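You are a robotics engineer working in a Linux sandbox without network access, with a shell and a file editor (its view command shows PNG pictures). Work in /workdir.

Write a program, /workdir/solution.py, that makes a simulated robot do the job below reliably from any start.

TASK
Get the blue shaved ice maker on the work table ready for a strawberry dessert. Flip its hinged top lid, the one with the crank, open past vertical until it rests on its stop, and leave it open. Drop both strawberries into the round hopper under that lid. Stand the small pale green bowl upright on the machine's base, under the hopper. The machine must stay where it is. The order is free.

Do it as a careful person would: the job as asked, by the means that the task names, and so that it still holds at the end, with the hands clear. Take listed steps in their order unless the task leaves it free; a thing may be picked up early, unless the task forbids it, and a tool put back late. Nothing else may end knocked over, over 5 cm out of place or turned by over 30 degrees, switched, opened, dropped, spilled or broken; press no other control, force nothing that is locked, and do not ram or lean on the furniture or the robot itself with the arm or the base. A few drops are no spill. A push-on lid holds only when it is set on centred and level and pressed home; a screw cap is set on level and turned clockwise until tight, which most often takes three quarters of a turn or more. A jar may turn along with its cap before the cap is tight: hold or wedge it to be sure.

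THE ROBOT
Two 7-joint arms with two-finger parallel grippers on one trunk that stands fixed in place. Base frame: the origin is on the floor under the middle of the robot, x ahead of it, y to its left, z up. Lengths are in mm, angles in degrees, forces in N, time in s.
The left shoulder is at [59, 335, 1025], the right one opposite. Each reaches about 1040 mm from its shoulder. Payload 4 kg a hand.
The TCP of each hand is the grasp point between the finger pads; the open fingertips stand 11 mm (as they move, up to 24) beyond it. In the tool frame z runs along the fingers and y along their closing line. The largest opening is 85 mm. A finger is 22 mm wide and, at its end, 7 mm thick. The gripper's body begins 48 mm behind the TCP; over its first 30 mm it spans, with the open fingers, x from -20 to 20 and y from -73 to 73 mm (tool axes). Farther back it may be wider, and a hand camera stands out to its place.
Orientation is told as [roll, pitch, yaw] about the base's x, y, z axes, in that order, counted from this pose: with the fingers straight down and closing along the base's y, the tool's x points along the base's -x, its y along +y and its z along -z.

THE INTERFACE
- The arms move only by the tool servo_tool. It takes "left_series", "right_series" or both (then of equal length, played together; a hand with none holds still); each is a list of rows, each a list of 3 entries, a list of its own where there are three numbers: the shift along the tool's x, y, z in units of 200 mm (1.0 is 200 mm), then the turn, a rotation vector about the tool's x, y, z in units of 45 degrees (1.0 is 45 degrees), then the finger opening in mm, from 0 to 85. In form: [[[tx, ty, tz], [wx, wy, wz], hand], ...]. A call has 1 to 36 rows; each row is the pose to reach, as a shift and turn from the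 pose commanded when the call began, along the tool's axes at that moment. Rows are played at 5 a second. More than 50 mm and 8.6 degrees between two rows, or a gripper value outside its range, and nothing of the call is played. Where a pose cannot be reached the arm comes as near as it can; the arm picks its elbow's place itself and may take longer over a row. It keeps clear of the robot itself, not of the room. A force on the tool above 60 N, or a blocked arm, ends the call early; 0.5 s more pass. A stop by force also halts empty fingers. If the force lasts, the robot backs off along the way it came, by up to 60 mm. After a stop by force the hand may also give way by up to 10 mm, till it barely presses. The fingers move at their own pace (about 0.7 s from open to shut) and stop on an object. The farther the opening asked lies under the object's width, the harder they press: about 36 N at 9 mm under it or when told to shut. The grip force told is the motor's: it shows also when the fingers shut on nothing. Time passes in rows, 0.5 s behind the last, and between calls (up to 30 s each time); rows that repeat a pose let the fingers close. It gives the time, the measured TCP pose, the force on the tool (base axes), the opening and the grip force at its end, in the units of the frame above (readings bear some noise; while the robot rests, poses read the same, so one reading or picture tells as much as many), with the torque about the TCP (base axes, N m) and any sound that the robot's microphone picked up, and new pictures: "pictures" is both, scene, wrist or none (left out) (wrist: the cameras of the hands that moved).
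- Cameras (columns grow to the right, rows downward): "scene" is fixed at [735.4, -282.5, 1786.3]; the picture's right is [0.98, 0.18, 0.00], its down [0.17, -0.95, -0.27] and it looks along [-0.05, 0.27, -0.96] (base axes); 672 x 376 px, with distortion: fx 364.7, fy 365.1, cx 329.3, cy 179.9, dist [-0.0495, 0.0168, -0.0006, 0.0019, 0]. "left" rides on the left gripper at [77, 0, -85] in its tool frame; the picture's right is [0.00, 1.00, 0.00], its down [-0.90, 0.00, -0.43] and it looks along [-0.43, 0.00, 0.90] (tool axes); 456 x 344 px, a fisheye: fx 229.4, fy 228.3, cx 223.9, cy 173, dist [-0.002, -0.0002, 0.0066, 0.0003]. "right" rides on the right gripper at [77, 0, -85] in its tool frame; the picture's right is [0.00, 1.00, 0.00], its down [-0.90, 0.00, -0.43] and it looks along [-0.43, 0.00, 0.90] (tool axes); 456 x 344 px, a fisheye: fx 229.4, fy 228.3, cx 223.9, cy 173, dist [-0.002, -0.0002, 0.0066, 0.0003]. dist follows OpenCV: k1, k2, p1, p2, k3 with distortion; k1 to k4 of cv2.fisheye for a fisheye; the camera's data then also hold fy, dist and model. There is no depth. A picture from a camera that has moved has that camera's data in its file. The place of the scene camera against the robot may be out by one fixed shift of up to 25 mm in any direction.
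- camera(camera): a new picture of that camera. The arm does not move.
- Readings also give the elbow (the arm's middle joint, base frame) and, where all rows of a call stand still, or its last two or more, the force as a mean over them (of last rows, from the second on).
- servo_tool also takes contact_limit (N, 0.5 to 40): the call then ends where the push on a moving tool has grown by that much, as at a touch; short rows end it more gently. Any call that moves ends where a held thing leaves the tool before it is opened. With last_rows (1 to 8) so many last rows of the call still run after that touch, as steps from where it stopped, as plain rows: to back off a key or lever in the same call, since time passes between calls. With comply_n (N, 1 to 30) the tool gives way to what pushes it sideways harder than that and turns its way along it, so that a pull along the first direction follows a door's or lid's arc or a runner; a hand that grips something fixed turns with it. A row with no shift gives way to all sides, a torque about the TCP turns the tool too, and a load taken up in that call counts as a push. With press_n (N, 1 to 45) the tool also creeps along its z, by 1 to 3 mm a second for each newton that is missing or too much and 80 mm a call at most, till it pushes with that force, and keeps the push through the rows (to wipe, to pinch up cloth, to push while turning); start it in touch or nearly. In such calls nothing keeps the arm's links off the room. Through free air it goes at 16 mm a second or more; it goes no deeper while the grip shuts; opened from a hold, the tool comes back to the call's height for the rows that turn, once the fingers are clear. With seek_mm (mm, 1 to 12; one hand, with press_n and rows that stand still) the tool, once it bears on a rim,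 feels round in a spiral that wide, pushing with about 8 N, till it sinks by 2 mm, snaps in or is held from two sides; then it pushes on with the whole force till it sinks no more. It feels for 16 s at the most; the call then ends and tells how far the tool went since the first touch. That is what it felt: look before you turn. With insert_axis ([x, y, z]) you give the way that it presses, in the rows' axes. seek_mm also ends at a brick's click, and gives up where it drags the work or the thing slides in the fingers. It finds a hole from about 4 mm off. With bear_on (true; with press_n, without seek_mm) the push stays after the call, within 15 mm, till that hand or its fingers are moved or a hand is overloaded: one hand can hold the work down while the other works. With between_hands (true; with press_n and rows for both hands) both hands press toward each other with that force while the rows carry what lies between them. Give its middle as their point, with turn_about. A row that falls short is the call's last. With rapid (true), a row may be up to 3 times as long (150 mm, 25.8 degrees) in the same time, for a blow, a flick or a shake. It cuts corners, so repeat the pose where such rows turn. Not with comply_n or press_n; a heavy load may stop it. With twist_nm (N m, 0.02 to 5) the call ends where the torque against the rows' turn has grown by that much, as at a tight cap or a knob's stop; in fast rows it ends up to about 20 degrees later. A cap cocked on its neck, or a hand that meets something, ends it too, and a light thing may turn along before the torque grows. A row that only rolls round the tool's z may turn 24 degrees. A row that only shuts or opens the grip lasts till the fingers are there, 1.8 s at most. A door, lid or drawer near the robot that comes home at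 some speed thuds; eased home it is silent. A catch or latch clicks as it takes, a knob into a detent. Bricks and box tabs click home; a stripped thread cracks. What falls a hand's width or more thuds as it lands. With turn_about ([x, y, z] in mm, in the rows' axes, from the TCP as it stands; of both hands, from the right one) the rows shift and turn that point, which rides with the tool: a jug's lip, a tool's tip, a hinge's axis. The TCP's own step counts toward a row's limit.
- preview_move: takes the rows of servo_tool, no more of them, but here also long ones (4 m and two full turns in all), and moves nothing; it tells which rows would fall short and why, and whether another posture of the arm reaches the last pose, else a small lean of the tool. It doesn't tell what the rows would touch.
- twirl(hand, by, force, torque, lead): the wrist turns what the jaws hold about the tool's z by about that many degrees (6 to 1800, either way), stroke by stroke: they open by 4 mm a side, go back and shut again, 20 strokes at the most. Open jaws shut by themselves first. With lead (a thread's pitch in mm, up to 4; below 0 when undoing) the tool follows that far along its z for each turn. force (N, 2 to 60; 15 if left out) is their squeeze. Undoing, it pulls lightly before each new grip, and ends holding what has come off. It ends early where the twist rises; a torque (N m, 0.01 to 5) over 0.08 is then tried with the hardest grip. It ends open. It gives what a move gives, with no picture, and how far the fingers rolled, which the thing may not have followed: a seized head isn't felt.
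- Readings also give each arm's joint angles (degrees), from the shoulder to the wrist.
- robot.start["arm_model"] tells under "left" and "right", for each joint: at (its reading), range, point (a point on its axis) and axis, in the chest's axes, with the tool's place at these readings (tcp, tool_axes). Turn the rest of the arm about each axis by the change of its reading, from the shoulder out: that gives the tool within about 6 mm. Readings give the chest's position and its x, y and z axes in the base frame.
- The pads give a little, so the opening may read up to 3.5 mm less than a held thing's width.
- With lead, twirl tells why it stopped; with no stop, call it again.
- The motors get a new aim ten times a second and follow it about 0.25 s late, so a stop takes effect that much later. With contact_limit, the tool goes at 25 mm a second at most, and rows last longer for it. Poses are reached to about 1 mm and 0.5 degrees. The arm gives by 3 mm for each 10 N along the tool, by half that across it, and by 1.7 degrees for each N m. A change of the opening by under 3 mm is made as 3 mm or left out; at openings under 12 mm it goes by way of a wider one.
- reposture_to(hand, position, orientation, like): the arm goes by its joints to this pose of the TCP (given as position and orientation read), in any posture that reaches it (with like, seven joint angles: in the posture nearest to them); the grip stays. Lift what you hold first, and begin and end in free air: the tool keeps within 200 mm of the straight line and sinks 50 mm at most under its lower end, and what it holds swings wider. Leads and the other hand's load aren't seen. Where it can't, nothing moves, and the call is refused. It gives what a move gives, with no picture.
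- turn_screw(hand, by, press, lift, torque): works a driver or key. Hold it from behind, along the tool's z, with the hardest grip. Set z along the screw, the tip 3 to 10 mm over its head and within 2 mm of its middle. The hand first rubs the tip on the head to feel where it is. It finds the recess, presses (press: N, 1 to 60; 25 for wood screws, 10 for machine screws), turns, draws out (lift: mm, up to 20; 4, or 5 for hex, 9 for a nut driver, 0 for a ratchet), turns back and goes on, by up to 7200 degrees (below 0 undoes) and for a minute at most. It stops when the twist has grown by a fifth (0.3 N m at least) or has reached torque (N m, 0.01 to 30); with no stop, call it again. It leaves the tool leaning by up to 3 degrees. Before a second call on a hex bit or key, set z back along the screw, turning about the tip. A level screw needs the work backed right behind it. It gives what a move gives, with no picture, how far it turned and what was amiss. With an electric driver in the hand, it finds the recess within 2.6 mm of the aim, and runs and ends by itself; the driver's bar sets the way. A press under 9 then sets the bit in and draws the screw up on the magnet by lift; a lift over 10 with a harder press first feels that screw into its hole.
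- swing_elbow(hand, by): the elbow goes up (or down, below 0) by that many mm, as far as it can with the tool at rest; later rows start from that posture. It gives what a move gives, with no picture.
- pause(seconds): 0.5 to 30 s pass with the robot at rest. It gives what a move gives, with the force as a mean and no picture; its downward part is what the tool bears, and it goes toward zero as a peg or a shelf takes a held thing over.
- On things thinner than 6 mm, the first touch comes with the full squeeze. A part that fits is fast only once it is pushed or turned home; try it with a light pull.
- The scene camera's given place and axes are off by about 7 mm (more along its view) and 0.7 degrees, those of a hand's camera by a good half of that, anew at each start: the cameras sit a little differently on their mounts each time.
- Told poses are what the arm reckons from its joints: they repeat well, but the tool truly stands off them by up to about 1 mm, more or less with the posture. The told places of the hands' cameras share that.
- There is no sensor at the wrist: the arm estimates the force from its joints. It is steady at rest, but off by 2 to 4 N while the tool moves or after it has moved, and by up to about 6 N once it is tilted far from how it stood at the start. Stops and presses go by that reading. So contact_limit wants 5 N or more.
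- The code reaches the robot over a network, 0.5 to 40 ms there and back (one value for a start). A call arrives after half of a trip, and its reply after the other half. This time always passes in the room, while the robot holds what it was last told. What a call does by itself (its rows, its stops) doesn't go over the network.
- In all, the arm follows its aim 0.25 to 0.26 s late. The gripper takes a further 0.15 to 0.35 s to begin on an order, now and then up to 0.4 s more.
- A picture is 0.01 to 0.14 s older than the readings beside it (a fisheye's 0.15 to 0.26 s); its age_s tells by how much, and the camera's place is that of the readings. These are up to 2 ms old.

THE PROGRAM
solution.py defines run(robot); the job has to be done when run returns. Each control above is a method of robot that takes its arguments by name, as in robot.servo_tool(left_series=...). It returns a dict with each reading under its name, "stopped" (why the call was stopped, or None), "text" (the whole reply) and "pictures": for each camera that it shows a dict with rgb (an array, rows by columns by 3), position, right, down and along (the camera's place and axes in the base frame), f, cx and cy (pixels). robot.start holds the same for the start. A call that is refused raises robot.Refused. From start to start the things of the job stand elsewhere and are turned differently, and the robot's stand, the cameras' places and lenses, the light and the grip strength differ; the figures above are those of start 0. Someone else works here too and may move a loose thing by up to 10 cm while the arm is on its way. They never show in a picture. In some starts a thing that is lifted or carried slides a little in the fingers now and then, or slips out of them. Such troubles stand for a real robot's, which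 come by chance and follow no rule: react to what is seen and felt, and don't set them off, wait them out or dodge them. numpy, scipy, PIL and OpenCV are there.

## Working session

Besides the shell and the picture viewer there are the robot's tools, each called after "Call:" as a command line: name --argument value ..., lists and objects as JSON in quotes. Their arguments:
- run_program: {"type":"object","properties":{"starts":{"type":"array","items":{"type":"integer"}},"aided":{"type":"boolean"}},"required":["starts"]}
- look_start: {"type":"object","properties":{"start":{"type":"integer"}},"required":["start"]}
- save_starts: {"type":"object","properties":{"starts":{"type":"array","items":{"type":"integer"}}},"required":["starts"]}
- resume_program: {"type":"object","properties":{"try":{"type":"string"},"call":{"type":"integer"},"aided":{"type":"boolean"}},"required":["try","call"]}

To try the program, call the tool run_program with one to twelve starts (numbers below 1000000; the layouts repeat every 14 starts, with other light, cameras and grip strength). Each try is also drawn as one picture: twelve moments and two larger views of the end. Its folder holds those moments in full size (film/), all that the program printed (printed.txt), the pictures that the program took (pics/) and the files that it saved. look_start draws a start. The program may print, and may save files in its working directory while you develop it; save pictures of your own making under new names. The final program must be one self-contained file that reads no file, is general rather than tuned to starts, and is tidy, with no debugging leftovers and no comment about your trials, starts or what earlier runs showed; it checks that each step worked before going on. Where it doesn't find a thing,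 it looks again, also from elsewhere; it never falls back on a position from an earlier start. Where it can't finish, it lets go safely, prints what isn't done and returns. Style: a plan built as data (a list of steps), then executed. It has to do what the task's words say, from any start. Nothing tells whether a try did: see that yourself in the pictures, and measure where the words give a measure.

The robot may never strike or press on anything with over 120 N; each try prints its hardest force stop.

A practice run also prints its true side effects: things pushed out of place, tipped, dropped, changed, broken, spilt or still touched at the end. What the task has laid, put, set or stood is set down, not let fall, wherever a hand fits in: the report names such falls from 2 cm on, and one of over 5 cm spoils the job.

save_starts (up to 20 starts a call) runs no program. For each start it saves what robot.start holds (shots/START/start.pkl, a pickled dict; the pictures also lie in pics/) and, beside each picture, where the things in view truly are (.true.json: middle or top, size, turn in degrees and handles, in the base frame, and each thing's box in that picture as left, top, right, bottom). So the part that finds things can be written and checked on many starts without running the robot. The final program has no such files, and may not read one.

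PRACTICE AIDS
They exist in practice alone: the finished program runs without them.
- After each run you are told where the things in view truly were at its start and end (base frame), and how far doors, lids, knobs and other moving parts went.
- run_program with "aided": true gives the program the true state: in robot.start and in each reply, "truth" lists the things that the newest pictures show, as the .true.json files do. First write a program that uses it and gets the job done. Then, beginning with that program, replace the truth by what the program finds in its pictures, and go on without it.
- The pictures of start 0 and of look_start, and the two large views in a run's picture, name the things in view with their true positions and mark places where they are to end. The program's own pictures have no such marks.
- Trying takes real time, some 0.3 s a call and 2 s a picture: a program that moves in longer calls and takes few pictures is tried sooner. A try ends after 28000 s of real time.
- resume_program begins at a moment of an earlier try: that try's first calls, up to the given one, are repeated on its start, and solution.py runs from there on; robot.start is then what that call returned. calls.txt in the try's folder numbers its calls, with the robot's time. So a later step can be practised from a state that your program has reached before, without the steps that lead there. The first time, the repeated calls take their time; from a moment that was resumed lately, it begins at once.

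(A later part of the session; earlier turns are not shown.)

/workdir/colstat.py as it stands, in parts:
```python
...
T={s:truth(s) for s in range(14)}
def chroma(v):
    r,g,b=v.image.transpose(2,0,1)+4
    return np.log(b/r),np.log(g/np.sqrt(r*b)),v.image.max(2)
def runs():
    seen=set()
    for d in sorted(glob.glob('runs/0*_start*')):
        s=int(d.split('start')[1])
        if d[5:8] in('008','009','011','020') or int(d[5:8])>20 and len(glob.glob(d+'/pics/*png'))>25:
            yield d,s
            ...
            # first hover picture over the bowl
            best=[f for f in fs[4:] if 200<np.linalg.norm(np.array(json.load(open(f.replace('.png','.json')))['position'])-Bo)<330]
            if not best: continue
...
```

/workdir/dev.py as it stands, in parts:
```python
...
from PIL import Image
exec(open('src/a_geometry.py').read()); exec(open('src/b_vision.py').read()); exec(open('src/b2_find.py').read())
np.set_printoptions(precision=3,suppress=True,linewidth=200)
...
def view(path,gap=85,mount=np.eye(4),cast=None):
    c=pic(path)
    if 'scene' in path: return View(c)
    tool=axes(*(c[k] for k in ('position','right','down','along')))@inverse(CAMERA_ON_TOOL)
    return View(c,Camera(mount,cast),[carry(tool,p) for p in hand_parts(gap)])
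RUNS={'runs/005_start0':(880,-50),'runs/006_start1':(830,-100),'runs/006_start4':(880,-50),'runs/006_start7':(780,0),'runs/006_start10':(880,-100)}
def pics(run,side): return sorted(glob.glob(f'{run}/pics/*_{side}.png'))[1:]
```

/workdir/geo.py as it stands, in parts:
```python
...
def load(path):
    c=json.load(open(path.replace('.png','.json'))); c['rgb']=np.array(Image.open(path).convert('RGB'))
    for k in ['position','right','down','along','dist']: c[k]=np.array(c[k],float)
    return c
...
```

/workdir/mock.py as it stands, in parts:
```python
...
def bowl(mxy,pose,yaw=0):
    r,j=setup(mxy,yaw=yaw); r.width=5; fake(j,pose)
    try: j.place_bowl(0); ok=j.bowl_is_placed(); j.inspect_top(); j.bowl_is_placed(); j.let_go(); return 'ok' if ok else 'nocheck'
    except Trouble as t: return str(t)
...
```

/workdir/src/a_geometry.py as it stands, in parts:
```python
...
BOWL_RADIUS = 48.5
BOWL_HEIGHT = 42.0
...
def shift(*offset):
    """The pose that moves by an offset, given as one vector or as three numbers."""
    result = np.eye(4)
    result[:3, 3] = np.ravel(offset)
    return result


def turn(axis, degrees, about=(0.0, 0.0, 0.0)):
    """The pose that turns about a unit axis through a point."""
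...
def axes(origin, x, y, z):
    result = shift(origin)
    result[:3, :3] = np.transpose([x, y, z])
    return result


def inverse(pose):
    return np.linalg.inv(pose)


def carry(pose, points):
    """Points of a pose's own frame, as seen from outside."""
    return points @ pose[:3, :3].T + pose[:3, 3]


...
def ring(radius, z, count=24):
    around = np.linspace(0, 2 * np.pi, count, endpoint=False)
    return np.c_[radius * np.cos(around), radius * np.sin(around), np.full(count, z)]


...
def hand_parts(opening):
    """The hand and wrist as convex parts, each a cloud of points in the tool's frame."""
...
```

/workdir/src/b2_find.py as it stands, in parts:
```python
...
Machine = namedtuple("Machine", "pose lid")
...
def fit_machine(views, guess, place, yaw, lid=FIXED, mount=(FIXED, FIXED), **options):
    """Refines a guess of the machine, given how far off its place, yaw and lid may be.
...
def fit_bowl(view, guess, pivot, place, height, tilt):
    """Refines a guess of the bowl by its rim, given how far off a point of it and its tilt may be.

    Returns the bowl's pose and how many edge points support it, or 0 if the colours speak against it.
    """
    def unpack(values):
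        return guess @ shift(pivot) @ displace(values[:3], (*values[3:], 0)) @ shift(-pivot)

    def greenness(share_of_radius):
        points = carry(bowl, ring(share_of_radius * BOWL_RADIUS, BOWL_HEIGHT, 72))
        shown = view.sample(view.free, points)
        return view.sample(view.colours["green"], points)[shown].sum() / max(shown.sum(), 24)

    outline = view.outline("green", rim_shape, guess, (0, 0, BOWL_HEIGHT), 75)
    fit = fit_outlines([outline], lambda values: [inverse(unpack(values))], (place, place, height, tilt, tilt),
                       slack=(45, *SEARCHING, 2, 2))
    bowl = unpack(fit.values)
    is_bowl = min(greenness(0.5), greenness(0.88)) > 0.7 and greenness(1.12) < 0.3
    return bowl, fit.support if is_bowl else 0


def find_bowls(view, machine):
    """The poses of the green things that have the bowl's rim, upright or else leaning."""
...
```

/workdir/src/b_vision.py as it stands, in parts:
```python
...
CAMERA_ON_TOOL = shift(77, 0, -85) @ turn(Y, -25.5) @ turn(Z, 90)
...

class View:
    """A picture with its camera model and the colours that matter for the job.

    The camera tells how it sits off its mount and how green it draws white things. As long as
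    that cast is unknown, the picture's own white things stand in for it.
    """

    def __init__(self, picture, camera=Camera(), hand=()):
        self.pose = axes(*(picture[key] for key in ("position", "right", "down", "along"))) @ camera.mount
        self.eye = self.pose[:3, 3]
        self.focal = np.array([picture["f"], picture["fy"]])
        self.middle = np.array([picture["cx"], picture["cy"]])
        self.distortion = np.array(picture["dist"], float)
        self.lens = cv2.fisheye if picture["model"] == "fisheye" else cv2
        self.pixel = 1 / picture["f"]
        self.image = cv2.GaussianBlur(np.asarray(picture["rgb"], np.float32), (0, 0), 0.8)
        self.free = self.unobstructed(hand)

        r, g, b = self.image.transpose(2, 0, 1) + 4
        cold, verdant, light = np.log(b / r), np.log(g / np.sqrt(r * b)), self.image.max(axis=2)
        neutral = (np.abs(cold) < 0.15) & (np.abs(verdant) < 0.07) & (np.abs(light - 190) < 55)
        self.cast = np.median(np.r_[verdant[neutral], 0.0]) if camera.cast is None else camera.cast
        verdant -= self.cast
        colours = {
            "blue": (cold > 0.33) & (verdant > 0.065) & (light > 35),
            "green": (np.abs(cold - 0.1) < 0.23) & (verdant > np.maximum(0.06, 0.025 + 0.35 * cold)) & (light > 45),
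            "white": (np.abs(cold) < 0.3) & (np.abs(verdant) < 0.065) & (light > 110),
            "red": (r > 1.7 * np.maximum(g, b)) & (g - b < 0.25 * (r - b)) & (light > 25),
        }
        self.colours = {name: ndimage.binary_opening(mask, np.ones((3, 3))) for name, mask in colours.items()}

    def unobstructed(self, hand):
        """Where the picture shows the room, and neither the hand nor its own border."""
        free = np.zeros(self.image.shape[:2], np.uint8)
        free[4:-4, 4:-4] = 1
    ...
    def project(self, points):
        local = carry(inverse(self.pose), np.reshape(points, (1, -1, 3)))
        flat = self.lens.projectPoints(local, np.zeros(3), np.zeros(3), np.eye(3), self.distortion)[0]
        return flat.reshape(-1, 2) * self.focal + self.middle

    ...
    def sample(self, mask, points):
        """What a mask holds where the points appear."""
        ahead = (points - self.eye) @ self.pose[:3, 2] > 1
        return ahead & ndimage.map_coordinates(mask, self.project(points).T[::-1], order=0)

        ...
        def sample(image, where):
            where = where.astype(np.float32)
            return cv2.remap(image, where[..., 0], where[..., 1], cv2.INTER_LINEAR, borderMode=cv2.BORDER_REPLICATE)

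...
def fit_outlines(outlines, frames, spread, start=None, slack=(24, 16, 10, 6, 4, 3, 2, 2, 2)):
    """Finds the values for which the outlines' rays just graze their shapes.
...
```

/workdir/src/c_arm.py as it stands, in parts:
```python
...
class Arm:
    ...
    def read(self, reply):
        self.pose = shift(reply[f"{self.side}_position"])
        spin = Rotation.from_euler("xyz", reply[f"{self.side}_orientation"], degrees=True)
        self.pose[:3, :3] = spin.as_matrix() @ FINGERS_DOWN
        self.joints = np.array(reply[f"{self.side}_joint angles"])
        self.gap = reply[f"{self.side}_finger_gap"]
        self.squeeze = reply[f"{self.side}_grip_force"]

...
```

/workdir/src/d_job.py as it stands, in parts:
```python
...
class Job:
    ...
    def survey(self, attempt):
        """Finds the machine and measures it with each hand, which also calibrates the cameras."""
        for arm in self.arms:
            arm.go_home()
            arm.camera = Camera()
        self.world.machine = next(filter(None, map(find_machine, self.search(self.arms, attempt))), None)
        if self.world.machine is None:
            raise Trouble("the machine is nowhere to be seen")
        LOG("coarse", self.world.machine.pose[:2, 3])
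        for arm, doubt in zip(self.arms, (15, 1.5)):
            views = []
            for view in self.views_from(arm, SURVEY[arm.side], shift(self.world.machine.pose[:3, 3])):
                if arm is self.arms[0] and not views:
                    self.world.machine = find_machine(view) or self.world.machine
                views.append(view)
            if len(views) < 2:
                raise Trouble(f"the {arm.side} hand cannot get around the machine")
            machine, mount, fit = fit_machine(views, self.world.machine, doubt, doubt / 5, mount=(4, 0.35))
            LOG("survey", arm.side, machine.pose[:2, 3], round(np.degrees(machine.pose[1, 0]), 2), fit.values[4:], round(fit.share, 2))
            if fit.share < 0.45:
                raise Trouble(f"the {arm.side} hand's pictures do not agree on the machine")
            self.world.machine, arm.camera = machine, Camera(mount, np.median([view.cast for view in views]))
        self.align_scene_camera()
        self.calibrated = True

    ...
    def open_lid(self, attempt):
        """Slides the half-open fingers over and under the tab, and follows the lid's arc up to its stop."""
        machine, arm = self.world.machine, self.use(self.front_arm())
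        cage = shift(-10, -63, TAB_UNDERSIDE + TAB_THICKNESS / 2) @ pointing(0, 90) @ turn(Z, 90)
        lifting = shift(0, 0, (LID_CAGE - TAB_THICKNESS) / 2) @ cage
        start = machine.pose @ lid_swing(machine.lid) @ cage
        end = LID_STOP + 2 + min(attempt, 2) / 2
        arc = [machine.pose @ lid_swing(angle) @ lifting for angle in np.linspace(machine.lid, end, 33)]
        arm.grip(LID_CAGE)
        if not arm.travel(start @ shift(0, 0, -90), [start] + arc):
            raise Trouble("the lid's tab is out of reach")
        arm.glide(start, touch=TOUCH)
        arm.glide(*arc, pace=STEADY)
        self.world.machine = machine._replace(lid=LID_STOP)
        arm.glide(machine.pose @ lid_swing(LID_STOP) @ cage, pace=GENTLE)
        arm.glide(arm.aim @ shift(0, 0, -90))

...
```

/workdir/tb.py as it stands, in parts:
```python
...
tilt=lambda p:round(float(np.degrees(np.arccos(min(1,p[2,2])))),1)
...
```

```bash
cd /workdir && cat > ref.py <<'E'
from colstat import *
def at(v,P):
    ok=v.sample(v.free,P)
    if ok.sum()<10: return None
    px=v.project(P[ok]).round().astype(int); return np.array([a[px[:,1],px[:,0]] for a in chroma(v)])
rows=[]; seen=set()
for d,s in runs():
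    if s in seen: continue
    seen.add(s)
    B,M,Bo=T[s%14]; fs=pics(d,'right'); vs=[view(f) for f in fs[:3]]
    blue=np.hstack([np.array([a[v.colours['blue']&ndimage.binary_erosion(v.colours['blue'],iterations=3)] for a in chroma(v)]) for v in vs])
    lid=np.hstack([x for x in (at(v,np.concatenate([ring(r,218,40) for r in (20,26,32,38)])+M) for v in vs) if x is not None])
    best=[f for f in fs[4:] if 200<np.linalg.norm(np.array(json.load(open(f.replace('.png','.json')))['position'])-Bo)<330]
    if not best: continue
    v=view(best[0],30); b=at(v,np.concatenate([ring(r,42,60) for r in np.linspace(3,38,10)])+Bo*(1,1,0)+710*Z)
    if b is None or np.percentile(b[2],10)<70: continue
    m=lambda a:np.median(a,axis=1)
    rows.append(np.r_[s,m(b),m(blue),m(lid),np.median([x.cast for x in vs]),(b[2]>250).mean()])
R=np.array(rows); np.save('ref.npy',R)
np.set_printoptions(precision=3,suppress=True,linewidth=200)
print('s bowl(cold verd L) blue(...) lid(...) cast sat'); print(R)
for name,k in (('blue',4),('lid',7)): print(name,(R[:,1:3]-R[:,k:k+2]).mean(0),(R[:,1:3]-R[:,k:k+2]).std(0),'raw',R[:,1:3].std(0))
print('cast',(R[:,2]-R[:,10]).std())
E
python ref.py
```

```text
s bowl(cold verd L) blue(...) lid(...) cast sat
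[[  1.      0.044   0.149 215.717   0.587   0.235 150.771  -0.029   0.012 250.861   0.028   0.088]
 [100.      0.176   0.121 173.06    0.736   0.206 129.614   0.066  -0.004 213.082   0.01    0.007]
 [101.      0.121   0.134 195.853   0.68    0.218 163.383   0.      0.001 254.52    0.028   0.022]
 [102.      0.136   0.132 181.075   0.704   0.221 146.66    0.034   0.002 234.532   0.022   0.   ]
 [103.      0.164   0.14  178.536   0.732   0.225 159.681   0.03    0.01  251.768   0.029   0.   ]
 [104.      0.112   0.149 165.746   0.685   0.234 140.368   0.019   0.016 223.78    0.033   0.   ]
 [105.      0.092   0.127 202.233   0.656   0.211 147.497   0.     -0.004 230.94    0.012   0.038]
 [106.      0.15    0.127 157.071   0.706   0.211 140.499   0.035   0.002 227.098   0.015   0.   ]
 [107.      0.177   0.166 164.734   0.746   0.252 133.324   0.074   0.033 225.203   0.048   0.   ]
 [108.      0.148   0.137 183.804   0.703   0.223 159.394   0.021   0.008 240.241   0.028   0.   ]
 [109.      0.106   0.128 214.996   0.666   0.213 189.217   0.      0.001 254.408   0.021   0.115]
 [110.      0.162   0.146 192.874   0.721   0.232 161.32    0.04    0.012 227.408   0.032   0.   ]
 [111.      0.142   0.131 165.513   0.705   0.214 157.836   0.027   0.005 251.747   0.022   0.   ]
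 [112.      0.166   0.127 198.704   0.726   0.213 175.619   0.02    0.002 253.719   0.018   0.023]
 [113.      0.12    0.133 202.475   0.67    0.216 156.38    0.001   0.001 254.243   0.024   0.032]
 [116.      0.043   0.132 192.567   0.604   0.22  142.042  -0.036   0.002 230.821   0.007   0.013]
 [120.      0.046   0.152 184.332   0.599   0.237 138.28   -0.026   0.017 249.62    0.032   0.01 ]
 [121.      0.032   0.118 207.058   0.592   0.202 161.355  -0.017  -0.    254.468  -0.001   0.045]
 [122.      0.147   0.124 174.128   0.708   0.209 149.099   0.025  -0.002 225.556   0.01    0.   ]
 [123.      0.049   0.12  210.492   0.604   0.203 177.755  -0.001  -0.    254.31    0.005   0.072]
 [124.      0.09    0.132 191.665   0.652   0.218 151.974  -0.002   0.003 239.018   0.019   0.   ]
 [125.      0.134   0.087 188.566   0.699   0.169 154.873   0.027  -0.035 245.182  -0.021   0.015]
 [126.      0.093   0.134 172.368   0.658   0.218 136.997   0.011   0.006 219.345   0.017   0.   ]
 [200.      0.099   0.141 218.219   0.65    0.228 190.48   -0.      0.001 253.955   0.035   0.07 ]
 [201.      0.088   0.128 220.888   0.644   0.212 151.28   -0.001   0.001 247.789   0.018   0.173]
 [202.      0.118   0.143 175.8     0.678   0.226 169.916   0.001   0.001 254.705   0.033   0.   ]
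 [203.      0.077   0.139 189.325   0.639   0.225 142.913  -0.007   0.01  232.009   0.024   0.   ]
 [204.      0.229   0.129 158.796   0.791   0.211 143.999   0.106   0.005 246.092   0.016   0.   ]
 [205.      0.103   0.132 181.608   0.669   0.217 159.548   0.001   0.002 253.203   0.023   0.012]
 [206.      0.168   0.136 232.189   0.721   0.22  184.175   0.      0.001 254.639   0.029   0.287]]
blue [-0.56  -0.085] [0.006 0.001] raw [0.047 0.013]
lid [0.104 0.129] [0.025 0.005] raw [0.047 0.013]
cast 0.004730272970702922
```

```bash
cd /workdir && cp -r src src_v1 && python - <<'E'
p='src/b_vision.py'; s=open(p).read()
old=s[s.index('        r, g, b = self.image.transpose(2, 0, 1) + 4'):s.index('        self.colours = {name')]
new='''        r, g, b = self.image.transpose(2, 0, 1) + 4
        light, chroma = self.image.max(axis=2), np.dstack([np.log(b / r), np.log(g / np.sqrt(r * b))])
        blue = (chroma > (0.33, 0.065)).all(axis=2) & (light > 35)
        self.cast = camera.cast
        if self.cast is None:
            self.cast = np.median(chroma[blue], axis=0) - MACHINE_CHROMA if blue.sum() > 400 else np.zeros(2)
        # Colours fade where the picture burns out, and the cast fades with them.
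        fading = np.interp(self.image[..., 1], (240, 255), (1, 0.35))
        cold, verdant = (chroma / fading[..., None] - self.cast).transpose(2, 0, 1)
        colours = {
            "blue": blue,
            "green": (np.abs(cold - 0.1) < 0.2) & (verdant > np.maximum(0.06, 0.025 + 0.35 * cold)) & (light > 45),
            "white": (np.abs(cold * fading) < 0.3) & (np.abs(verdant * fading) < 0.065) & (light > 110),
            "red": (r > 1.7 * np.maximum(g, b)) & (g - b < 0.25 * (r - b)) & (light > 25),
        }
'''
s=s.replace(old,new)
s=s.replace('''@ turn(Z, 90)

Camera =''','''@ turn(Z, 90)
MACHINE_CHROMA = (0.67, 0.213)

Camera =''')
s=s.replace('''    The camera tells how it sits off its mount and how green it draws white things. As long as
    that cast is unknown, the picture's own white things stand in for it.
''','''    Chroma is how cold (blue against red) and how verdant (green against both) a colour is.
    The camera tells how it sits off its mount and what cast it adds to the chroma. As long as
    that is unknown, the cast is taken from the machine's blue in the picture itself.
''')
open(p,'w').write(s)
p='src/d_job.py'; s=open(p).read()
s=s.replace('''            self.world.machine, arm.camera = machine, Camera(mount, np.median([view.cast for view in views]))
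''','''            self.world.machine = machine
            arm.camera = Camera(mount, np.median([view.cast for view in views], axis=0))
''')
open(p,'w').write(s)
E
cat > ref2.py <<'E'
from colstat import *
def at(v,P):
    ok=v.sample(v.free,P)
    if ok.sum()<10: return None
    px=v.project(P[ok]).round().astype(int); return np.array([a[px[:,1],px[:,0]] for a in chroma(v)])
R=[];seen=set()
for d,s in list(runs())+[(f'shots/{s}',s) for s in range(20)]:
    if s in seen: continue
    seen.add(s)
    B,M,Bo=T[s%14]; v=view(f'{d}/pics/000_scene.png')
    b=at(v,np.concatenate([ring(r,42,60) for r in np.linspace(3,22,10)])+Bo*(1,1,0)+710*Z)
    R.append(np.r_[s,np.median(b,axis=1),v.cast,v.colours['blue'].sum()])
R=np.array(R); D=R[:,1:3]-R[:,4:6]; print('scene',np.median(D,0),D.std(0),D.min(0),D.max(0),'cast',R[:,4:6].min(0),R[:,4:6].max(0),'L',R[:,3].min(),R[:,3].max(),R[:,6].min())
for side in('left','right'):
  C=np.array([[view(f).cast for f in pics(d,side)[:3]] for d,s in runs()])
  print(side,np.abs(C-np.median(C,1,keepdims=True)).max((0,1)),C.min((0,1)),C.max((0,1)))
E
python ref2.py
```

```text
scene [0.14  0.129] [0.018 0.011] [0.109 0.099] [0.184 0.163] cast [-0.148 -0.028] [0.08  0.032] L 153.25225830078125 232.75880432128906 1345.0
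left [0.02  0.009] [-0.072 -0.019] [0.102 0.03 ]
right [0.025 0.01 ] [-0.112 -0.051] [0.117 0.041]
```

```bash
cd /workdir && cat > aug.py <<'E'
"""finders on saved pictures under other exposure and casts"""
from colstat import *
from multiprocessing import Pool
import sys,collections
AUG={'none':(1,1,1),'bright':(1.18,1.18,1.18),'vbright':(1.35,1.35,1.35),'dark':(.65,.65,.65),'cold':(.94,1,1.06),'warm':(1.06,1,.94),'green':(.98,1.03,.98),'pink':(1.02,.97,1.02)}
def aview(f,gap,g,cast=None):
    c=pic(f); c['rgb']=np.clip(c['rgb']*np.array(g),0,255)
    if 'scene' in f: return View(c)
    tool=axes(*(c[k] for k in ('position','right','down','along')))@inverse(CAMERA_ON_TOOL)
    return View(c,Camera(np.eye(4),cast),[carry(tool,p) for p in hand_parts(gap)])
def bowlpics(d):
    sc=[f for f in pics(d,'scene')]; fs=pics(d,'right')
    n=lambda f:int(f.split('/')[-1].split('_')[0])
    last=max(n(f) for f in pics(d,'left')[:14] if n(f)<150)
    first=min(n(f) for f in sc if n(f)>last)
    return sc[:1]+[f for f in fs if n(f)>first][:8]
def one(a):
    d,s=a; B,M,Bo=T[s%14]; mach=Machine(shift(M),95); out={}
    for k in KEYS:
        g=AUG[k]; cast=np.median([aview(f,85,g).cast for f in pics(d,'right')[:3]],axis=0)
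        out[k]=[[np.r_[b[:3,3],tilt(b)] for b in find_bowls(aview(f,30,g,cast),mach)] for f in bowlpics(d)]
    return d,s,out
KEYS=sys.argv[1].split(',') if len(sys.argv)>1 and sys.argv[1]!='all' else list(AUG)
if __name__=='__main__':
    seen={}
    for d,s in runs(): seen.setdefault(s,d)
    tot=collections.defaultdict(collections.Counter)
    with Pool(2) as p:
        for d,s,out in p.imap(one,[(d,s) for s,d in seen.items()]):
            B,M,Bo=T[s%14]
            def txt(r): return ' '.join('+'.join(f'{np.linalg.norm(b[:2]-Bo[:2]):.0f}' if np.linalg.norm(b[:2]-Bo[:2])<25 else f'({b[0]-M[0]:.0f},{b[1]-M[1]:.0f},{b[2]-M[2]:.0f})'+('' if b[3]<1 else f't{b[3]:.0f}') for b in x) or '-' for x in r)
            if len(KEYS)==1: print(s,txt(out[KEYS[0]])); continue
            for k in KEYS[1:]:
                for i,(a,b) in enumerate(zip(out['none'],out[k])):
                    if len(a)==1 and len(b)==1:
                        e=np.linalg.norm(a[0][:3]-b[0][:3]); r='same' if e<2 else 'off' if e<5 else 'far'
                    else: r='none' if len(a)==len(b)==0 else 'miss' if len(b)<len(a) else 'extra'
                    tot[k][r]+=1
                    if r in('far','miss','extra'): tot[k+'!'][f'{s}:{i}{r[0]}']+=1
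    for k in KEYS[1:]: print(k,dict(tot[k]),' '.join(list(tot[k+'!'])[:25]))
E
time python aug.py none
```

```text
1 18 7 4 8 (-2,-132,23)t16 (2,-11,12) - (2,-10,12)
100 13 4 4 4 6 (2,-144,15)t9 (-2,-20,12) - (-1,-19,12)
101 7 4 - 6 (-7,-132,19)t14 (1,-13,12) - (2,-12,12)
102 21 5 5 6 5 - - - 5
103 9 2 2 4 (0,-143,24)t11 (-1,-15,12) - (0,-14,12)
104 (-12,-265,-0) 1 1 1 4 (4,-142,16)t7 (0,-15,12) - (0,-14,12)
105 8 6 4 5 (2,-137,14)t11 (6,-19,12) - (7,-19,12)
106 15 4 4 4 4 (-1,-139,14)t9 (-5,-16,12) - (-2,-11,7)t1
107 19 3 3 3 - - - - -
108 6 2 2 3 3 (4,-142,17)t9 (3,-14,5)t1 - (-2,-19,12)
109 8 2 5 3 (-1,-139,14)t7 (2,-11,12) - (6,-3,6)t1
110 14 5 (-107,-395,0) (-106,-394,0) (-106,-394,0) (-107,-393,-0) (-1,-134,18)t12 (5,-16,12) -
111 23 3 3 3 4 (-0,-140,22)t10 (3,-16,12) - (3,-16,12)
112 17 1 2 2 2 (-1,-141,22)t13 (1,-19,12) - (1,-18,12)
113 6 7 8 6 (7,-130,17)t15 (8,-15,12) - (8,-14,12)
116 6 2 3 3 - (-121,-268,0) (-119,-271,6)t1 (-119,-272,7)t2 (-121,-273,8)t1
120 20 4 3 2 8 (3,-129,19)t15 (4,-12,12) - (17,36,9)t4
121 8 8 8 8 8 (-3,-131,19)t12 (4,-9,12) - (5,-8,12)
122 14 5 5 4 4 (2,-139,21)t10 (8,-13,12) - (8,-13,12)
123 (-29,-345,-0) 1 1 2 1 (-0,-142,16)t8 (1,-17,12) - (2,-16,12)
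124 15 4 (-35,-294,0) (-36,-295,0) (-36,-295,0) (-36,-293,-0) (-3,-137,17)t11 (-1,-15,12) -
125 20 6 6 - - - 7 7 6
126 (15,-261,-0) 7 7 8 8 (4,-122,15)t17 (4,-9,12) - (5,-8,12)
127 16 2 0 2 (2,-146,22)t9 (3,-18,12) - (2,-17,12)
200 6 8 8 7 (-2,-136,17)t10 (-3,-11,12) - (-2,-10,12)
201 20 4 5 4 6 (-3,-144,25)t9 (1,-17,12) - (1,-16,12)
202 10 5 5 4 3 (4,-143,19)t8 (5,-17,12) - (5,-16,12)
203 10 9 9 8 7 (7,-138,18)t9 (8,-10,12) - (9,-9,12)
204 15 5 5 4 4 5 5 4 4
205 12 1 1 0 - (-51,-203,-0) (-51,-202,-0) (-51,-202,-0) (-51,-203,-0)
206 11 7 6 - - - 11 6 -
real	0m15.265s
user	0m26.751s
sys	0m1.838s
```

```bash
cd /workdir && python - <<'E'
s=open('aug.py').read()
s=s.replace("def aview(f,gap,g,cast=None):","def aview(f,gap,g,cast=None,mount=np.eye(4)):").replace("Camera(np.eye(4),cast)","Camera(mount,cast)")
s=s.replace("out={}\n","out={}\n    mount=fit_machine([view(f) for f in pics(d,'right')[:3]],Machine(shift(M),0),1.5,.3,mount=(4,.35))[1]\n").replace("aview(f,30,g,cast)","aview(f,30,g,cast,mount)")
open('aug.py','w').write(s)
E
python aug.py none | cut -c1-110; time python aug.py all
```

```text
1 18 2 1 2 (1,-140,21)t12 (0,-18,12) - (0,-17,12)
100 13 1 0 1 1 (1,-138,16)t11 (1,-17,12) - (1,-16,12)
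101 7 1 3 2 (-4,-138,18)t11 (-1,-17,12) - (-0,-17,12)
102 21 1 2 1 1 - - - 3
103 9 2 2 2 (2,-141,19)t11 (-0,-17,12) - (-0,-16,12)
104 (-12,-265,-0) 0 1 1 2 (2,-140,16)t9 (-1,-15,12) - (-1,-14,12)
105 8 0 1 0 (-3,-136,15)t12 (1,-17,12) - (1,-17,12)
106 15 2 2 2 1 (-0,-135,16)t12 (-1,-15,12) - (-2,-15,12)
107 19 1 1 0 - - - - -
108 6 0 0 1 1 (4,-136,17)t13 (1,-20,12) - (1,-20,12)
109 8 2 2 3 (-0,-137,16)t10 (5,-12,12) - (5,-11,12)
110 14 1 (-109,-398,-0) (-108,-397,-0) (-109,-397,-0) (-109,-396,-0) (-2,-140,19)t10 (1,-19,12) -
111 23 1 1 1 2 (-1,-142,20)t9 (0,-19,12) - (0,-18,12)
112 17 1 1 1 1 (0,-142,22)t12 (2,-19,12) - (2,-18,12)
113 6 1 1 0 (4,-136,16)t13 (1,-20,12) - (1,-19,12)
116 6 1 2 2 - (-119,-270,-0) (-117,-270,-0) (-118,-271,0) (-118,-271,0)
120 20 0 1 1 1 (2,-139,19)t12 (1,-18,12) - (10,19,12)
121 8 1 1 1 2 (-0,-139,19)t10 (1,-17,12) - (1,-17,12)
122 14 5 5 4 5 (-0,-134,19)t12 (4,-15,12) - (5,-14,12)
123 (-29,-345,-0) 1 1 1 1 (0,-141,17)t10 (2,-21,12) - (2,-19,12)
124 15 3 (-31,-295,0) (-31,-295,0) (-32,-295,-0) (-32,-294,-0) (1,-137,17)t10 (4,-16,12) -
125 20 2 2 - - - 1 2 2
126 (15,-261,-0) 0 1 1 1 (4,-132,15)t14 (2,-17,12) - (2,-17,12)
127 16 2 2 1 (1,-135,17)t14 (0,-17,12) - (0,-17,12)
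200 6 1 1 0 (3,-146,22)t8 (1,-20,12) - (1,-19,12)
201 20 1 1 1 1 (1,-137,17)t11 (3,-20,12) - (3,-19,12)
202 10 2 2 2 3 (1,-142,17)t9 (1,-20,12) - (1,-19,12)
203 10 1 1 1 1 (2,-144,18)t9 (0,-20,12) - (0,-19,12)
204 15 1 0 1 1 0 1 1 1
205 12 2 2 1 - (-53,-201,-0) (-53,-201,-0) (-53,-202,-0) (-52,-202,0)
206 11 1 0 - - - 2 1 -
bright {'same': 163, 'miss': 61, 'off': 5, 'none': 41, 'far': 1} 1:1m 1:2m 1:3m 101:2m 102:0m 103:2m 103:3m 105:1m 108:2m 108:3m 108:5f 109:0m 109:1m 109:2m 109:3m 109:4m 110:5m 111:4m 111:5m 112:0m 112:5m 113:1m 113:2m 113:3m 113:4m
vbright {'miss': 152, 'same': 74, 'none': 41, 'off': 2, 'far': 2} 1:0m 1:1m 1:2m 1:3m 1:4m 100:3m 100:5m 101:1m 101:2m 101:3m 101:4m 102:0m 102:1m 102:2m 102:3m 102:8m 103:2m 103:3m 103:4m 104:0f 104:3m 104:5m 105:1m 105:2m 105:3m
dark {'same': 212, 'far': 5, 'none': 40, 'off': 12, 'miss': 1, 'extra': 1} 1:4f 100:5f 120:8m 121:5f 126:5f 206:6f 206:8e
cold {'same': 202, 'miss': 11, 'off': 4, 'none': 40, 'extra': 9, 'far': 5} 1:3m 101:0e 101:2m 106:0e 109:2m 109:7e 111:5f 112:5f 120:0e 121:0e 121:5f 123:5m 124:6f 127:1f 127:5e 200:2m 200:3m 200:4m 201:0m 201:2m 204:0e 206:0e 206:1m 206:2m 206:3e
warm {'same': 215, 'none': 39, 'extra': 7, 'off': 6, 'far': 4} 101:0e 109:7e 112:5f 121:0e 121:5f 123:5f 123:8e 124:6f 204:0e 206:3e 206:8e
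green {'same': 213, 'off': 6, 'none': 41, 'miss': 9, 'far': 1, 'extra': 1} 101:2m 102:0m 109:2m 112:5f 127:0e 200:2m 200:3m 200:4m 206:1m 206:6m 206:7m
pink {'same': 226, 'off': 4, 'none': 40, 'extra': 1} 206:8e
real	1m58.577s
user	3m38.280s
sys	0m10.162s
```

```bash
cd /workdir && cat > augshow.py <<'E'
import sys; args=sys.argv[1:]; sys.argv=sys.argv[:1]
from aug import *
seen={}
for d,s in runs(): seen.setdefault(s,d)
ims=[]
for a in args:
    k,s,i=a.split(':'); s=int(s); d=seen[s]; f=bowlpics(d)[int(i)]; g=AUG[k]; B,M,Bo=T[s%14]
    cast=np.median([aview(x,85,g).cast for x in pics(d,'right')[:3]],axis=0)
    mount=fit_machine([view(x) for x in pics(d,'right')[:3]],Machine(shift(M),0),1.5,.3,mount=(4,.35))[1]
    v=aview(f,30,g,cast,mount); im=np.clip(pic(f)['rgb']*np.array(g),0,255).astype(np.uint8); ov=im.copy(); ov[v.colours['green']]=(0,255,0)
    bs=find_bowls(v,Machine(shift(M),95)); print(a,[((b[:3,3]-M).round().tolist(),tilt(b)) for b in bs],(Bo-M)[:2])
    for b in bs: cv2.polylines(ov,[v.project(carry(b,ring(48.5,42,48))).round().astype(np.int32)],True,(255,0,0),1)
    if 'scene' in f: im,ov=im[:344,130:586],ov[:344,130:586]
    ims.append(np.vstack([im,ov]))
Image.fromarray(np.hstack(ims)).save('/tmp/a.png')
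E
python augshow.py bright:1:1 bright:109:3 bright:109:0 cold:101:0
```

```text
bright:1:1 [] [ -18. -240.]
bright:109:3 [] [  -1. -342.]
bright:109:0 [] [  -1. -342.]
cold:101:0 [([-25.0, -182.0, -0.0], 0.0), ([18.0, 38.0, 9.0], 19.6)] [ -23. -188.]
```

View /tmp/a.png

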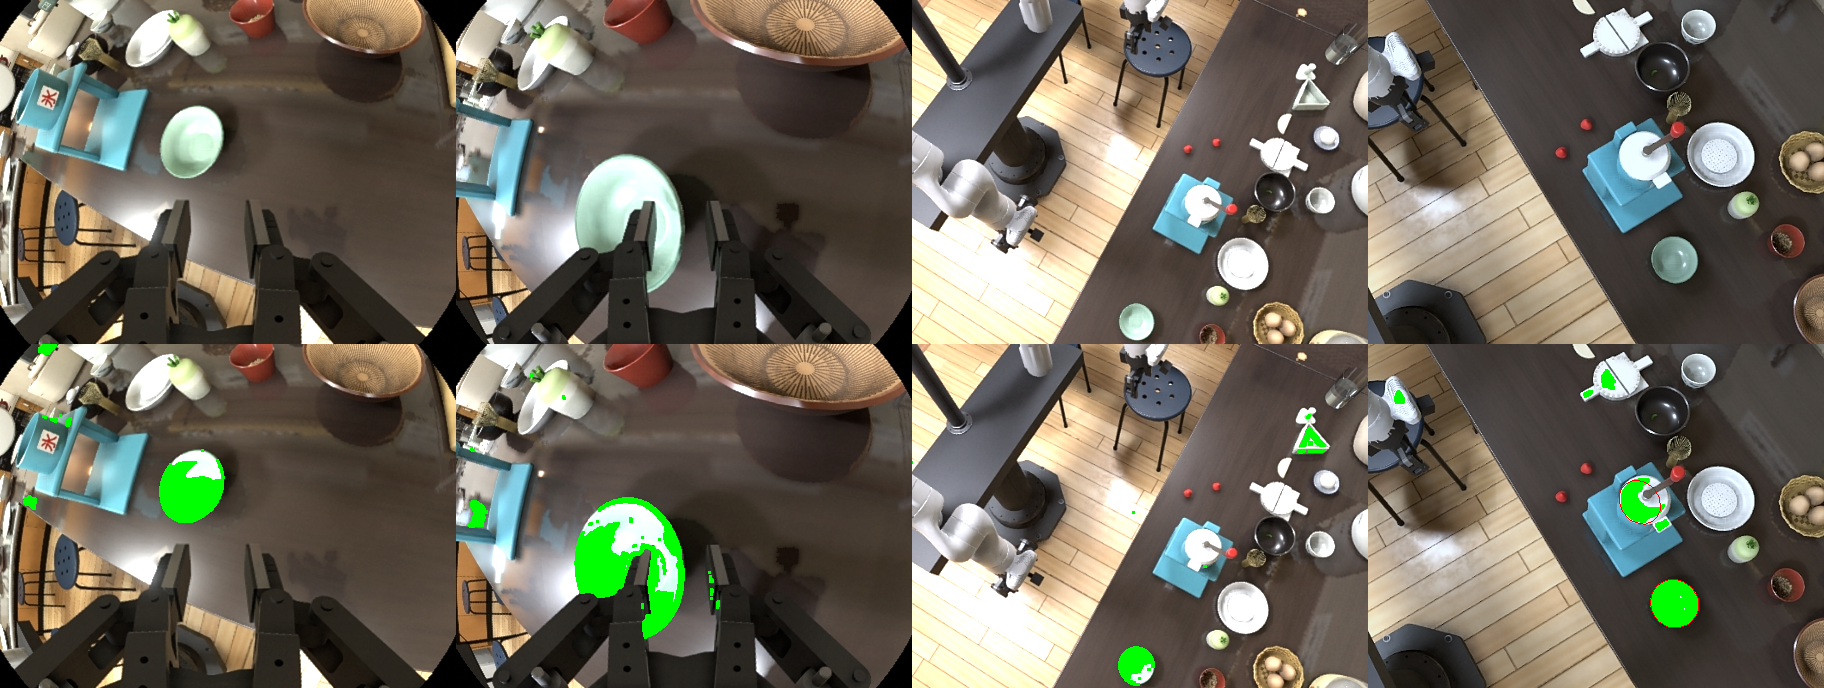

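```bash
cd /workdir && python - <<'E'
p='src/b_vision.py'; s=open(p).read()
s=s.replace('''        # Colours fade where the picture burns out, and the cast fades with them.
        fading = np.interp(self.image[..., 1], (240, 255), (1, 0.35))
        cold, verdant = (chroma / fading[..., None] - self.cast).transpose(2, 0, 1)
''','''        cold, verdant = (chroma - self.cast).transpose(2, 0, 1)
        glare = self.image[..., 1] > 246
''')
s=s.replace('''            "white": (np.abs(cold * fading) < 0.3) & (np.abs(verdant * fading) < 0.065) & (light > 110),
''','''            "white": (np.abs(cold) < 0.3) & (np.abs(verdant) < 0.065) & (light > 110),
''')
s=s.replace('''        self.colours = {name: ndimage.binary_opening(mask, np.ones((3, 3))) for name, mask in colours.items()}
''','''        self.colours = {name: ndimage.binary_opening(mask, np.ones((3, 3))) for name, mask in colours.items()}
        self.colours["glare"] = glare & ~self.colours["green"]
''')
open(p,'w').write(s)
p='src/b2_find.py'; s=open(p).read()
old=s[s.index('    def greenness'):s.index('    fit = fit_outlines([outline], lambda')]
new='''    def share(colour, share_of_radius):
        points = carry(bowl, ring(share_of_radius * BOWL_RADIUS, BOWL_HEIGHT, 72))
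        shown = view.sample(view.free, points)
        return view.sample(view.colours[colour], points)[shown].sum() / max(shown.sum(), 24)

    outline = view.outline("green", rim_shape, guess, (0, 0, BOWL_HEIGHT), 75, covered_by=("glare",))
'''
s=s.replace(old,new)
s=s.replace('''    is_bowl = min(greenness(0.5), greenness(0.88)) > 0.7 and greenness(1.12) < 0.3
    return bowl, fit.support if is_bowl else 0
''','''    filled = all(share("green", inner) + share("glare", inner) > 0.65 for inner in (0.5, 0.88))
    return bowl, fit.support if filled and share("green", 0.88) > 0.3 > share("green", 1.12) else 0
''')
open(p,'w').write(s)
s=open('aug.py').read()
s=s.replace("c['rgb']=np.clip(c['rgb']*np.array(g),0,255)","c['rgb']=np.where((c['rgb']>=252)&(max(g)>1),255,np.clip(c['rgb']*np.array(g),0,255))")
open('aug.py','w').write(s)
E
python aug.py none > none2.txt; cut -c1-100 none2.txt | awk '{print}' | sed -n '1p;3p;11p;19,31p'; time python aug.py all
```

```text
1 18 2 1 2 (2,-136,17)t13 (0,-18,12) - (0,-17,12)
101 7 1 2 2 (-4,-138,18)t11 (-1,-17,12) - (-0,-17,12)
109 8 2 2 3 (0,-138,17)t10 (5,-12,12) - (5,-11,12)
122 14 5 5 4 5 (-0,-132,18)t13 (4,-15,12) - (5,-14,12)
123 (-29,-345,-0) 1 1 1 1 (-1,-139,15)t11 (2,-21,12) - (2,-19,12)
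124 15 3 (-31,-295,0) (-31,-295,0) (-32,-295,-0) (-32,-294,-0) (1,-137,17)t10 (4,-16,12) -
125 20 2 2 - - - 1 2 2
126 (15,-261,-0) 0 1 1 1 (4,-132,15)t14 (2,-17,12) - (2,-17,12)
127 16 2 2 1 (1,-132,15)t15 (0,-17,12) - (0,-17,12)
200 6 1 0 0 (3,-142,18)t11 (1,-20,12) - (1,-19,12)
201 20 1 1 1 1 (1,-141,19)t10 (3,-20,12) - (3,-19,12)
202 10 2 2 2 3 (1,-142,17)t9 (1,-20,12) - (1,-19,12)
203 10 1 1 1 1 (2,-144,18)t9 (0,-20,12) - (0,-19,12)
204 15 1 0 1 1 0 1 1 1
205 12 2 2 1 - (-53,-201,-0) (-53,-201,-0) (-53,-202,-0) (-52,-202,0)
206 11 1 0 - - - 2 1 1
bright {'same': 214, 'far': 7, 'none': 40, 'off': 9, 'miss': 1} 1:4f 100:5f 103:4f 104:5f 123:5f 200:4f 203:5f 206:6m
vbright {'same': 190, 'miss': 18, 'far': 10, 'none': 40, 'off': 7, 'extra': 6} 1:3m 1:4f 101:4f 102:0m 103:3e 104:5f 108:0f 109:2m 109:3m 109:4m 111:3e 112:5f 113:4f 120:0m 120:5f 121:4m 121:5f 123:0m 123:4m 123:5m 126:5f 127:4m 200:2m 200:3m 200:4m
dark {'same': 211, 'off': 13, 'none': 40, 'far': 5, 'miss': 1, 'extra': 1} 100:5f 112:5f 120:8m 121:5f 126:5f 127:0e 200:4f
cold {'same': 226, 'none': 40, 'off': 3, 'miss': 1, 'far': 1} 201:0m 201:5f
warm {'same': 227, 'off': 4, 'none': 40} 
green {'same': 223, 'far': 1, 'none': 40, 'off': 7} 1:4f
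pink {'same': 225, 'off': 4, 'none': 40, 'far': 1, 'extra': 1} 120:5f 127:0e
real	1m47.688s
user	3m26.245s
sys	0m2.953s
```

```bash
cd /workdir && sed -i 's/im=np.clip(pic(f)\[.rgb.\]\*np.array(g),0,255)/im=np.clip(v.image,0,255)/' augshow.py && python augshow.py pink:127:0 cold:201:0 dark:120:8 vbright:103:3
```

```text
pink:127:0 [([-23.0, -224.0, -0.0], 0.0), ([-574.0, -217.0, 16.0], 40.9)] [ -18. -240.]
cold:201:0 [] [ -86. -385.]
dark:120:8 [] [  43. -171.]
vbright:103:3 [([-88.0, -385.0, -0.0], 0.0), ([-88.0, -385.0, -0.0], 0.0)] [ -86. -385.]
```

View /tmp/a.png

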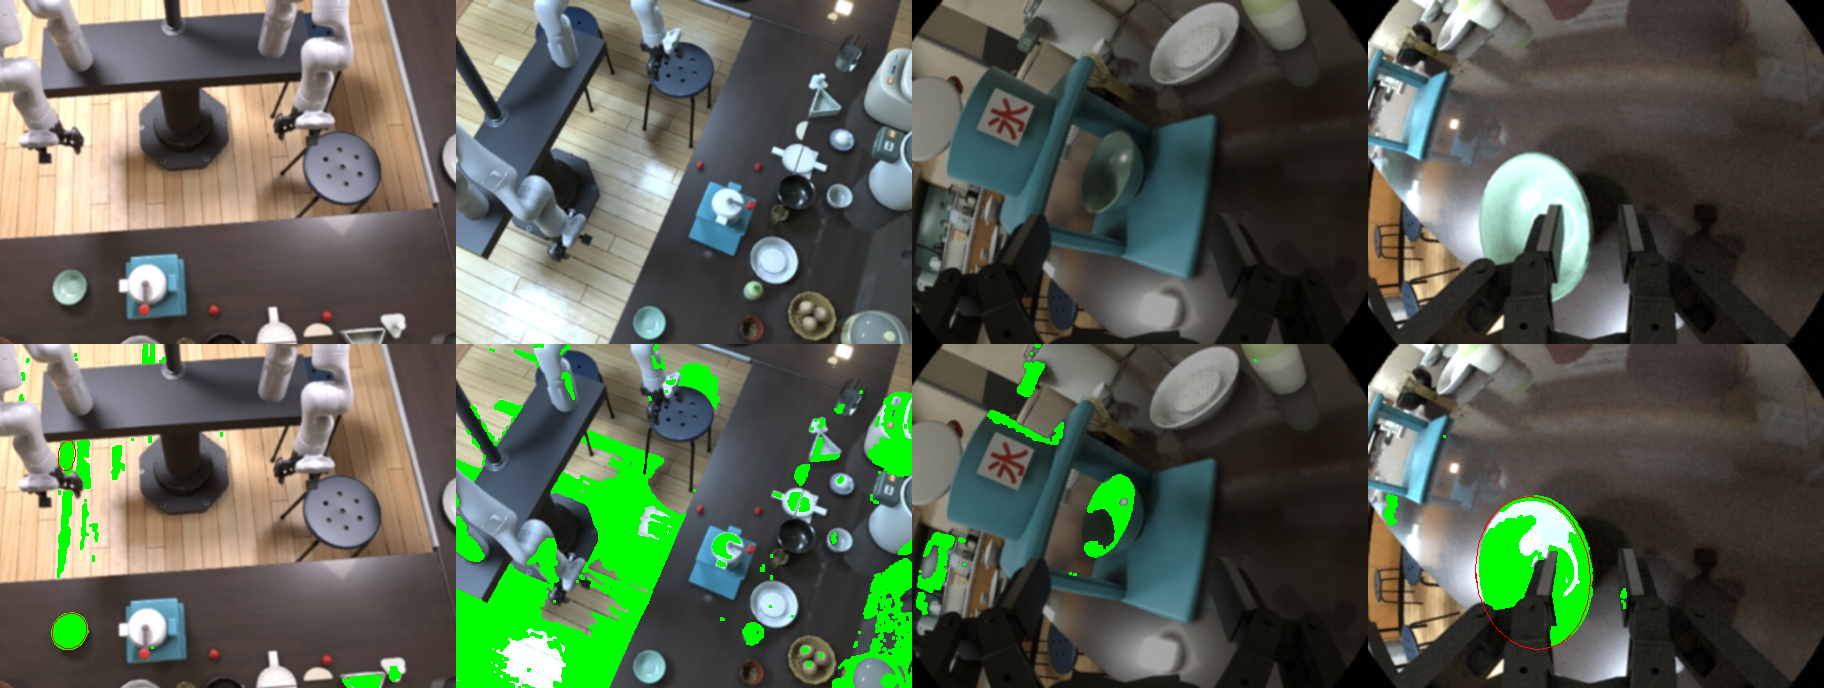

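```bash
cd /workdir && python - <<'E'
p='src/b_vision.py'; s=open(p).read()
old=s[s.index('        blue = (chroma >'):s.index('        self.colours = {name')]
new='''        self.cast = measure_cast(chroma[light > 70]) if camera.cast is None else camera.cast
        cold, verdant = (chroma - self.cast).transpose(2, 0, 1)
        colours = {
            "blue": (cold > 0.33) & (verdant > 0.065) & (light > 35),
            "green": (np.abs(cold - 0.1) < 0.2) & (verdant > np.maximum(0.06, 0.025 + 0.35 * cold)) & (light > 35),
            "white": (np.abs(cold) < 0.3) & (np.abs(verdant) < 0.065) & (light > 110),
            "red": (r > 1.7 * np.maximum(g, b)) & (g - b < 0.25 * (r - b)) & (light > 25),
        }
'''
s=s.replace(old,new)
s=s.replace('''self.colours["glare"] = glare & ~self.colours["green"]''','''self.colours["glare"] = (g > 250) & ~self.colours["green"]''')
s=s.replace('''class View:
''','''def measure_cast(chromas):
    """How far the pixels that show the machine's blue are off its true chroma, or zero without any."""
    offsets = chromas - MACHINE_CHROMA
    offsets = offsets[(np.abs(offsets) < (0.25, 0.09)).all(axis=1)]
    return np.median(offsets, axis=0) if len(offsets) > 400 else np.zeros(2)


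class View:
''')
open(p,'w').write(s)
E
python ref2.py; python aug.py none > none3.txt; diff none2.txt none3.txt | grep '^>' | cut -c1-110; time python aug.py all
```

```text
scene [0.129 0.127] [0.016 0.01 ] [0.099 0.097] [0.172 0.158] cast [-0.133 -0.022] [0.107 0.033] L 153.25225830078125 232.75880432128906 1504.0
left [0.023 0.008] [-0.071 -0.017] [0.106 0.03 ]
right [0.027 0.009] [-0.109 -0.048] [0.123 0.042]
> 1 18 2 1 2 (-0,-136,19)t14 (0,-18,12) - (0,-17,12)
> 100 13 1 0 1 1 (1,-140,17)t11 (1,-17,12) - (1,-16,12)
> 101 7 1 2 2 (-3,-142,21)t9 (-1,-17,12) - (-0,-17,12)
> 103 9 2 2 2 (1,-136,16)t14 (-0,-17,12) - (-0,-16,12)
> 105 8 0 1 0 (-3,-136,15)t13 (1,-17,12) - (1,-17,12)
> 106 15 2 2 2 1 (-0,-135,16)t12 (-1,-15,12) - (-1,-15,12)
> 107 19 1 1 1 - - - - -
> 108 6 0 0 1 1 (4,-136,17)t13 (1,-20,12) - (1,-20,12)
> 110 14 1 (-109,-398,-0) (-108,-397,-0) (-109,-397,-0) (-109,-396,-0) (-2,-141,20)t10 (1,-19,12) -
> 111 23 1 1 1 2 (-2,-140,17)t11 (0,-19,12) - (0,-19,12)
> 112 17 0 1 1 1 (0,-140,21)t13 (2,-19,12) - (2,-18,12)
> 113 6 1 1 1 (4,-136,15)t13 (1,-20,12) - (1,-19,12)
> 120 20 0 1 1 1 (4,-140,19)t11 (1,-19,12) - (10,19,12)
> 122 14 5 5 5 5 (-1,-135,20)t12 (4,-15,12) - (5,-14,12)
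> 123 (-29,-345,-0) 1 1 1 1 (-0,-141,17)t10 (2,-20,12) - (2,-19,12)
> 124 15 3 (-31,-295,0) (-31,-295,0) (-32,-295,-0) (-32,-294,-0) (2,-138,18)t10 (4,-16,12) -
> 126 (15,-261,-0) 0 1 1 1 (5,-138,18)t12 (2,-17,12) - (2,-17,12)
> 127 16 2 2 1 (1,-134,17)t14 (0,-17,12) - (0,-17,12)
> 200 6 1 1 1 (3,-143,19)t10 (2,-19,12) - (2,-18,12)
> 201 20 1 1 1 1 (-0,-137,17)t12 (3,-20,12) - (3,-19,12)
> 202 9 2 2 2 3 (1,-142,17)t9 (1,-20,12) - (1,-19,12)
> 203 10 1 1 1 1 (2,-147,20)t8 (0,-20,12) - (0,-19,12)
> 204 15 1 0 1 1 0 0 1 1
bright {'same': 214, 'none': 40, 'far': 8, 'off': 7, 'extra': 1, 'miss': 1} 100:5f 103:4f 109:4e 113:4f 120:5f 123:5f 126:5f 200:4f 203:5f 206:6m
vbright {'same': 192, 'miss': 19, 'far': 11, 'none': 40, 'extra': 5, 'off': 4} 1:3m 1:4f 100:5f 101:4f 102:0m 103:3e 103:4f 108:0f 109:2m 109:3m 109:4m 111:3e 112:5f 113:4m 120:0m 120:5f 121:4m 121:5f 122:0m 122:5f 123:0m 123:5m 127:4m 200:2m 200:3m
dark {'same': 217, 'none': 40, 'off': 8, 'far': 6} 101:4f 103:4f 112:5f 126:5f 201:5f 203:5f
cold {'same': 227, 'none': 40, 'off': 4} 
warm {'same': 226, 'none': 40, 'off': 4, 'extra': 1} 127:0e
green {'same': 225, 'off': 6, 'none': 40} 
pink {'same': 223, 'off': 7, 'none': 40, 'far': 1} 103:4f
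real	1m44.451s
user	3m22.665s
sys	0m1.531s
```

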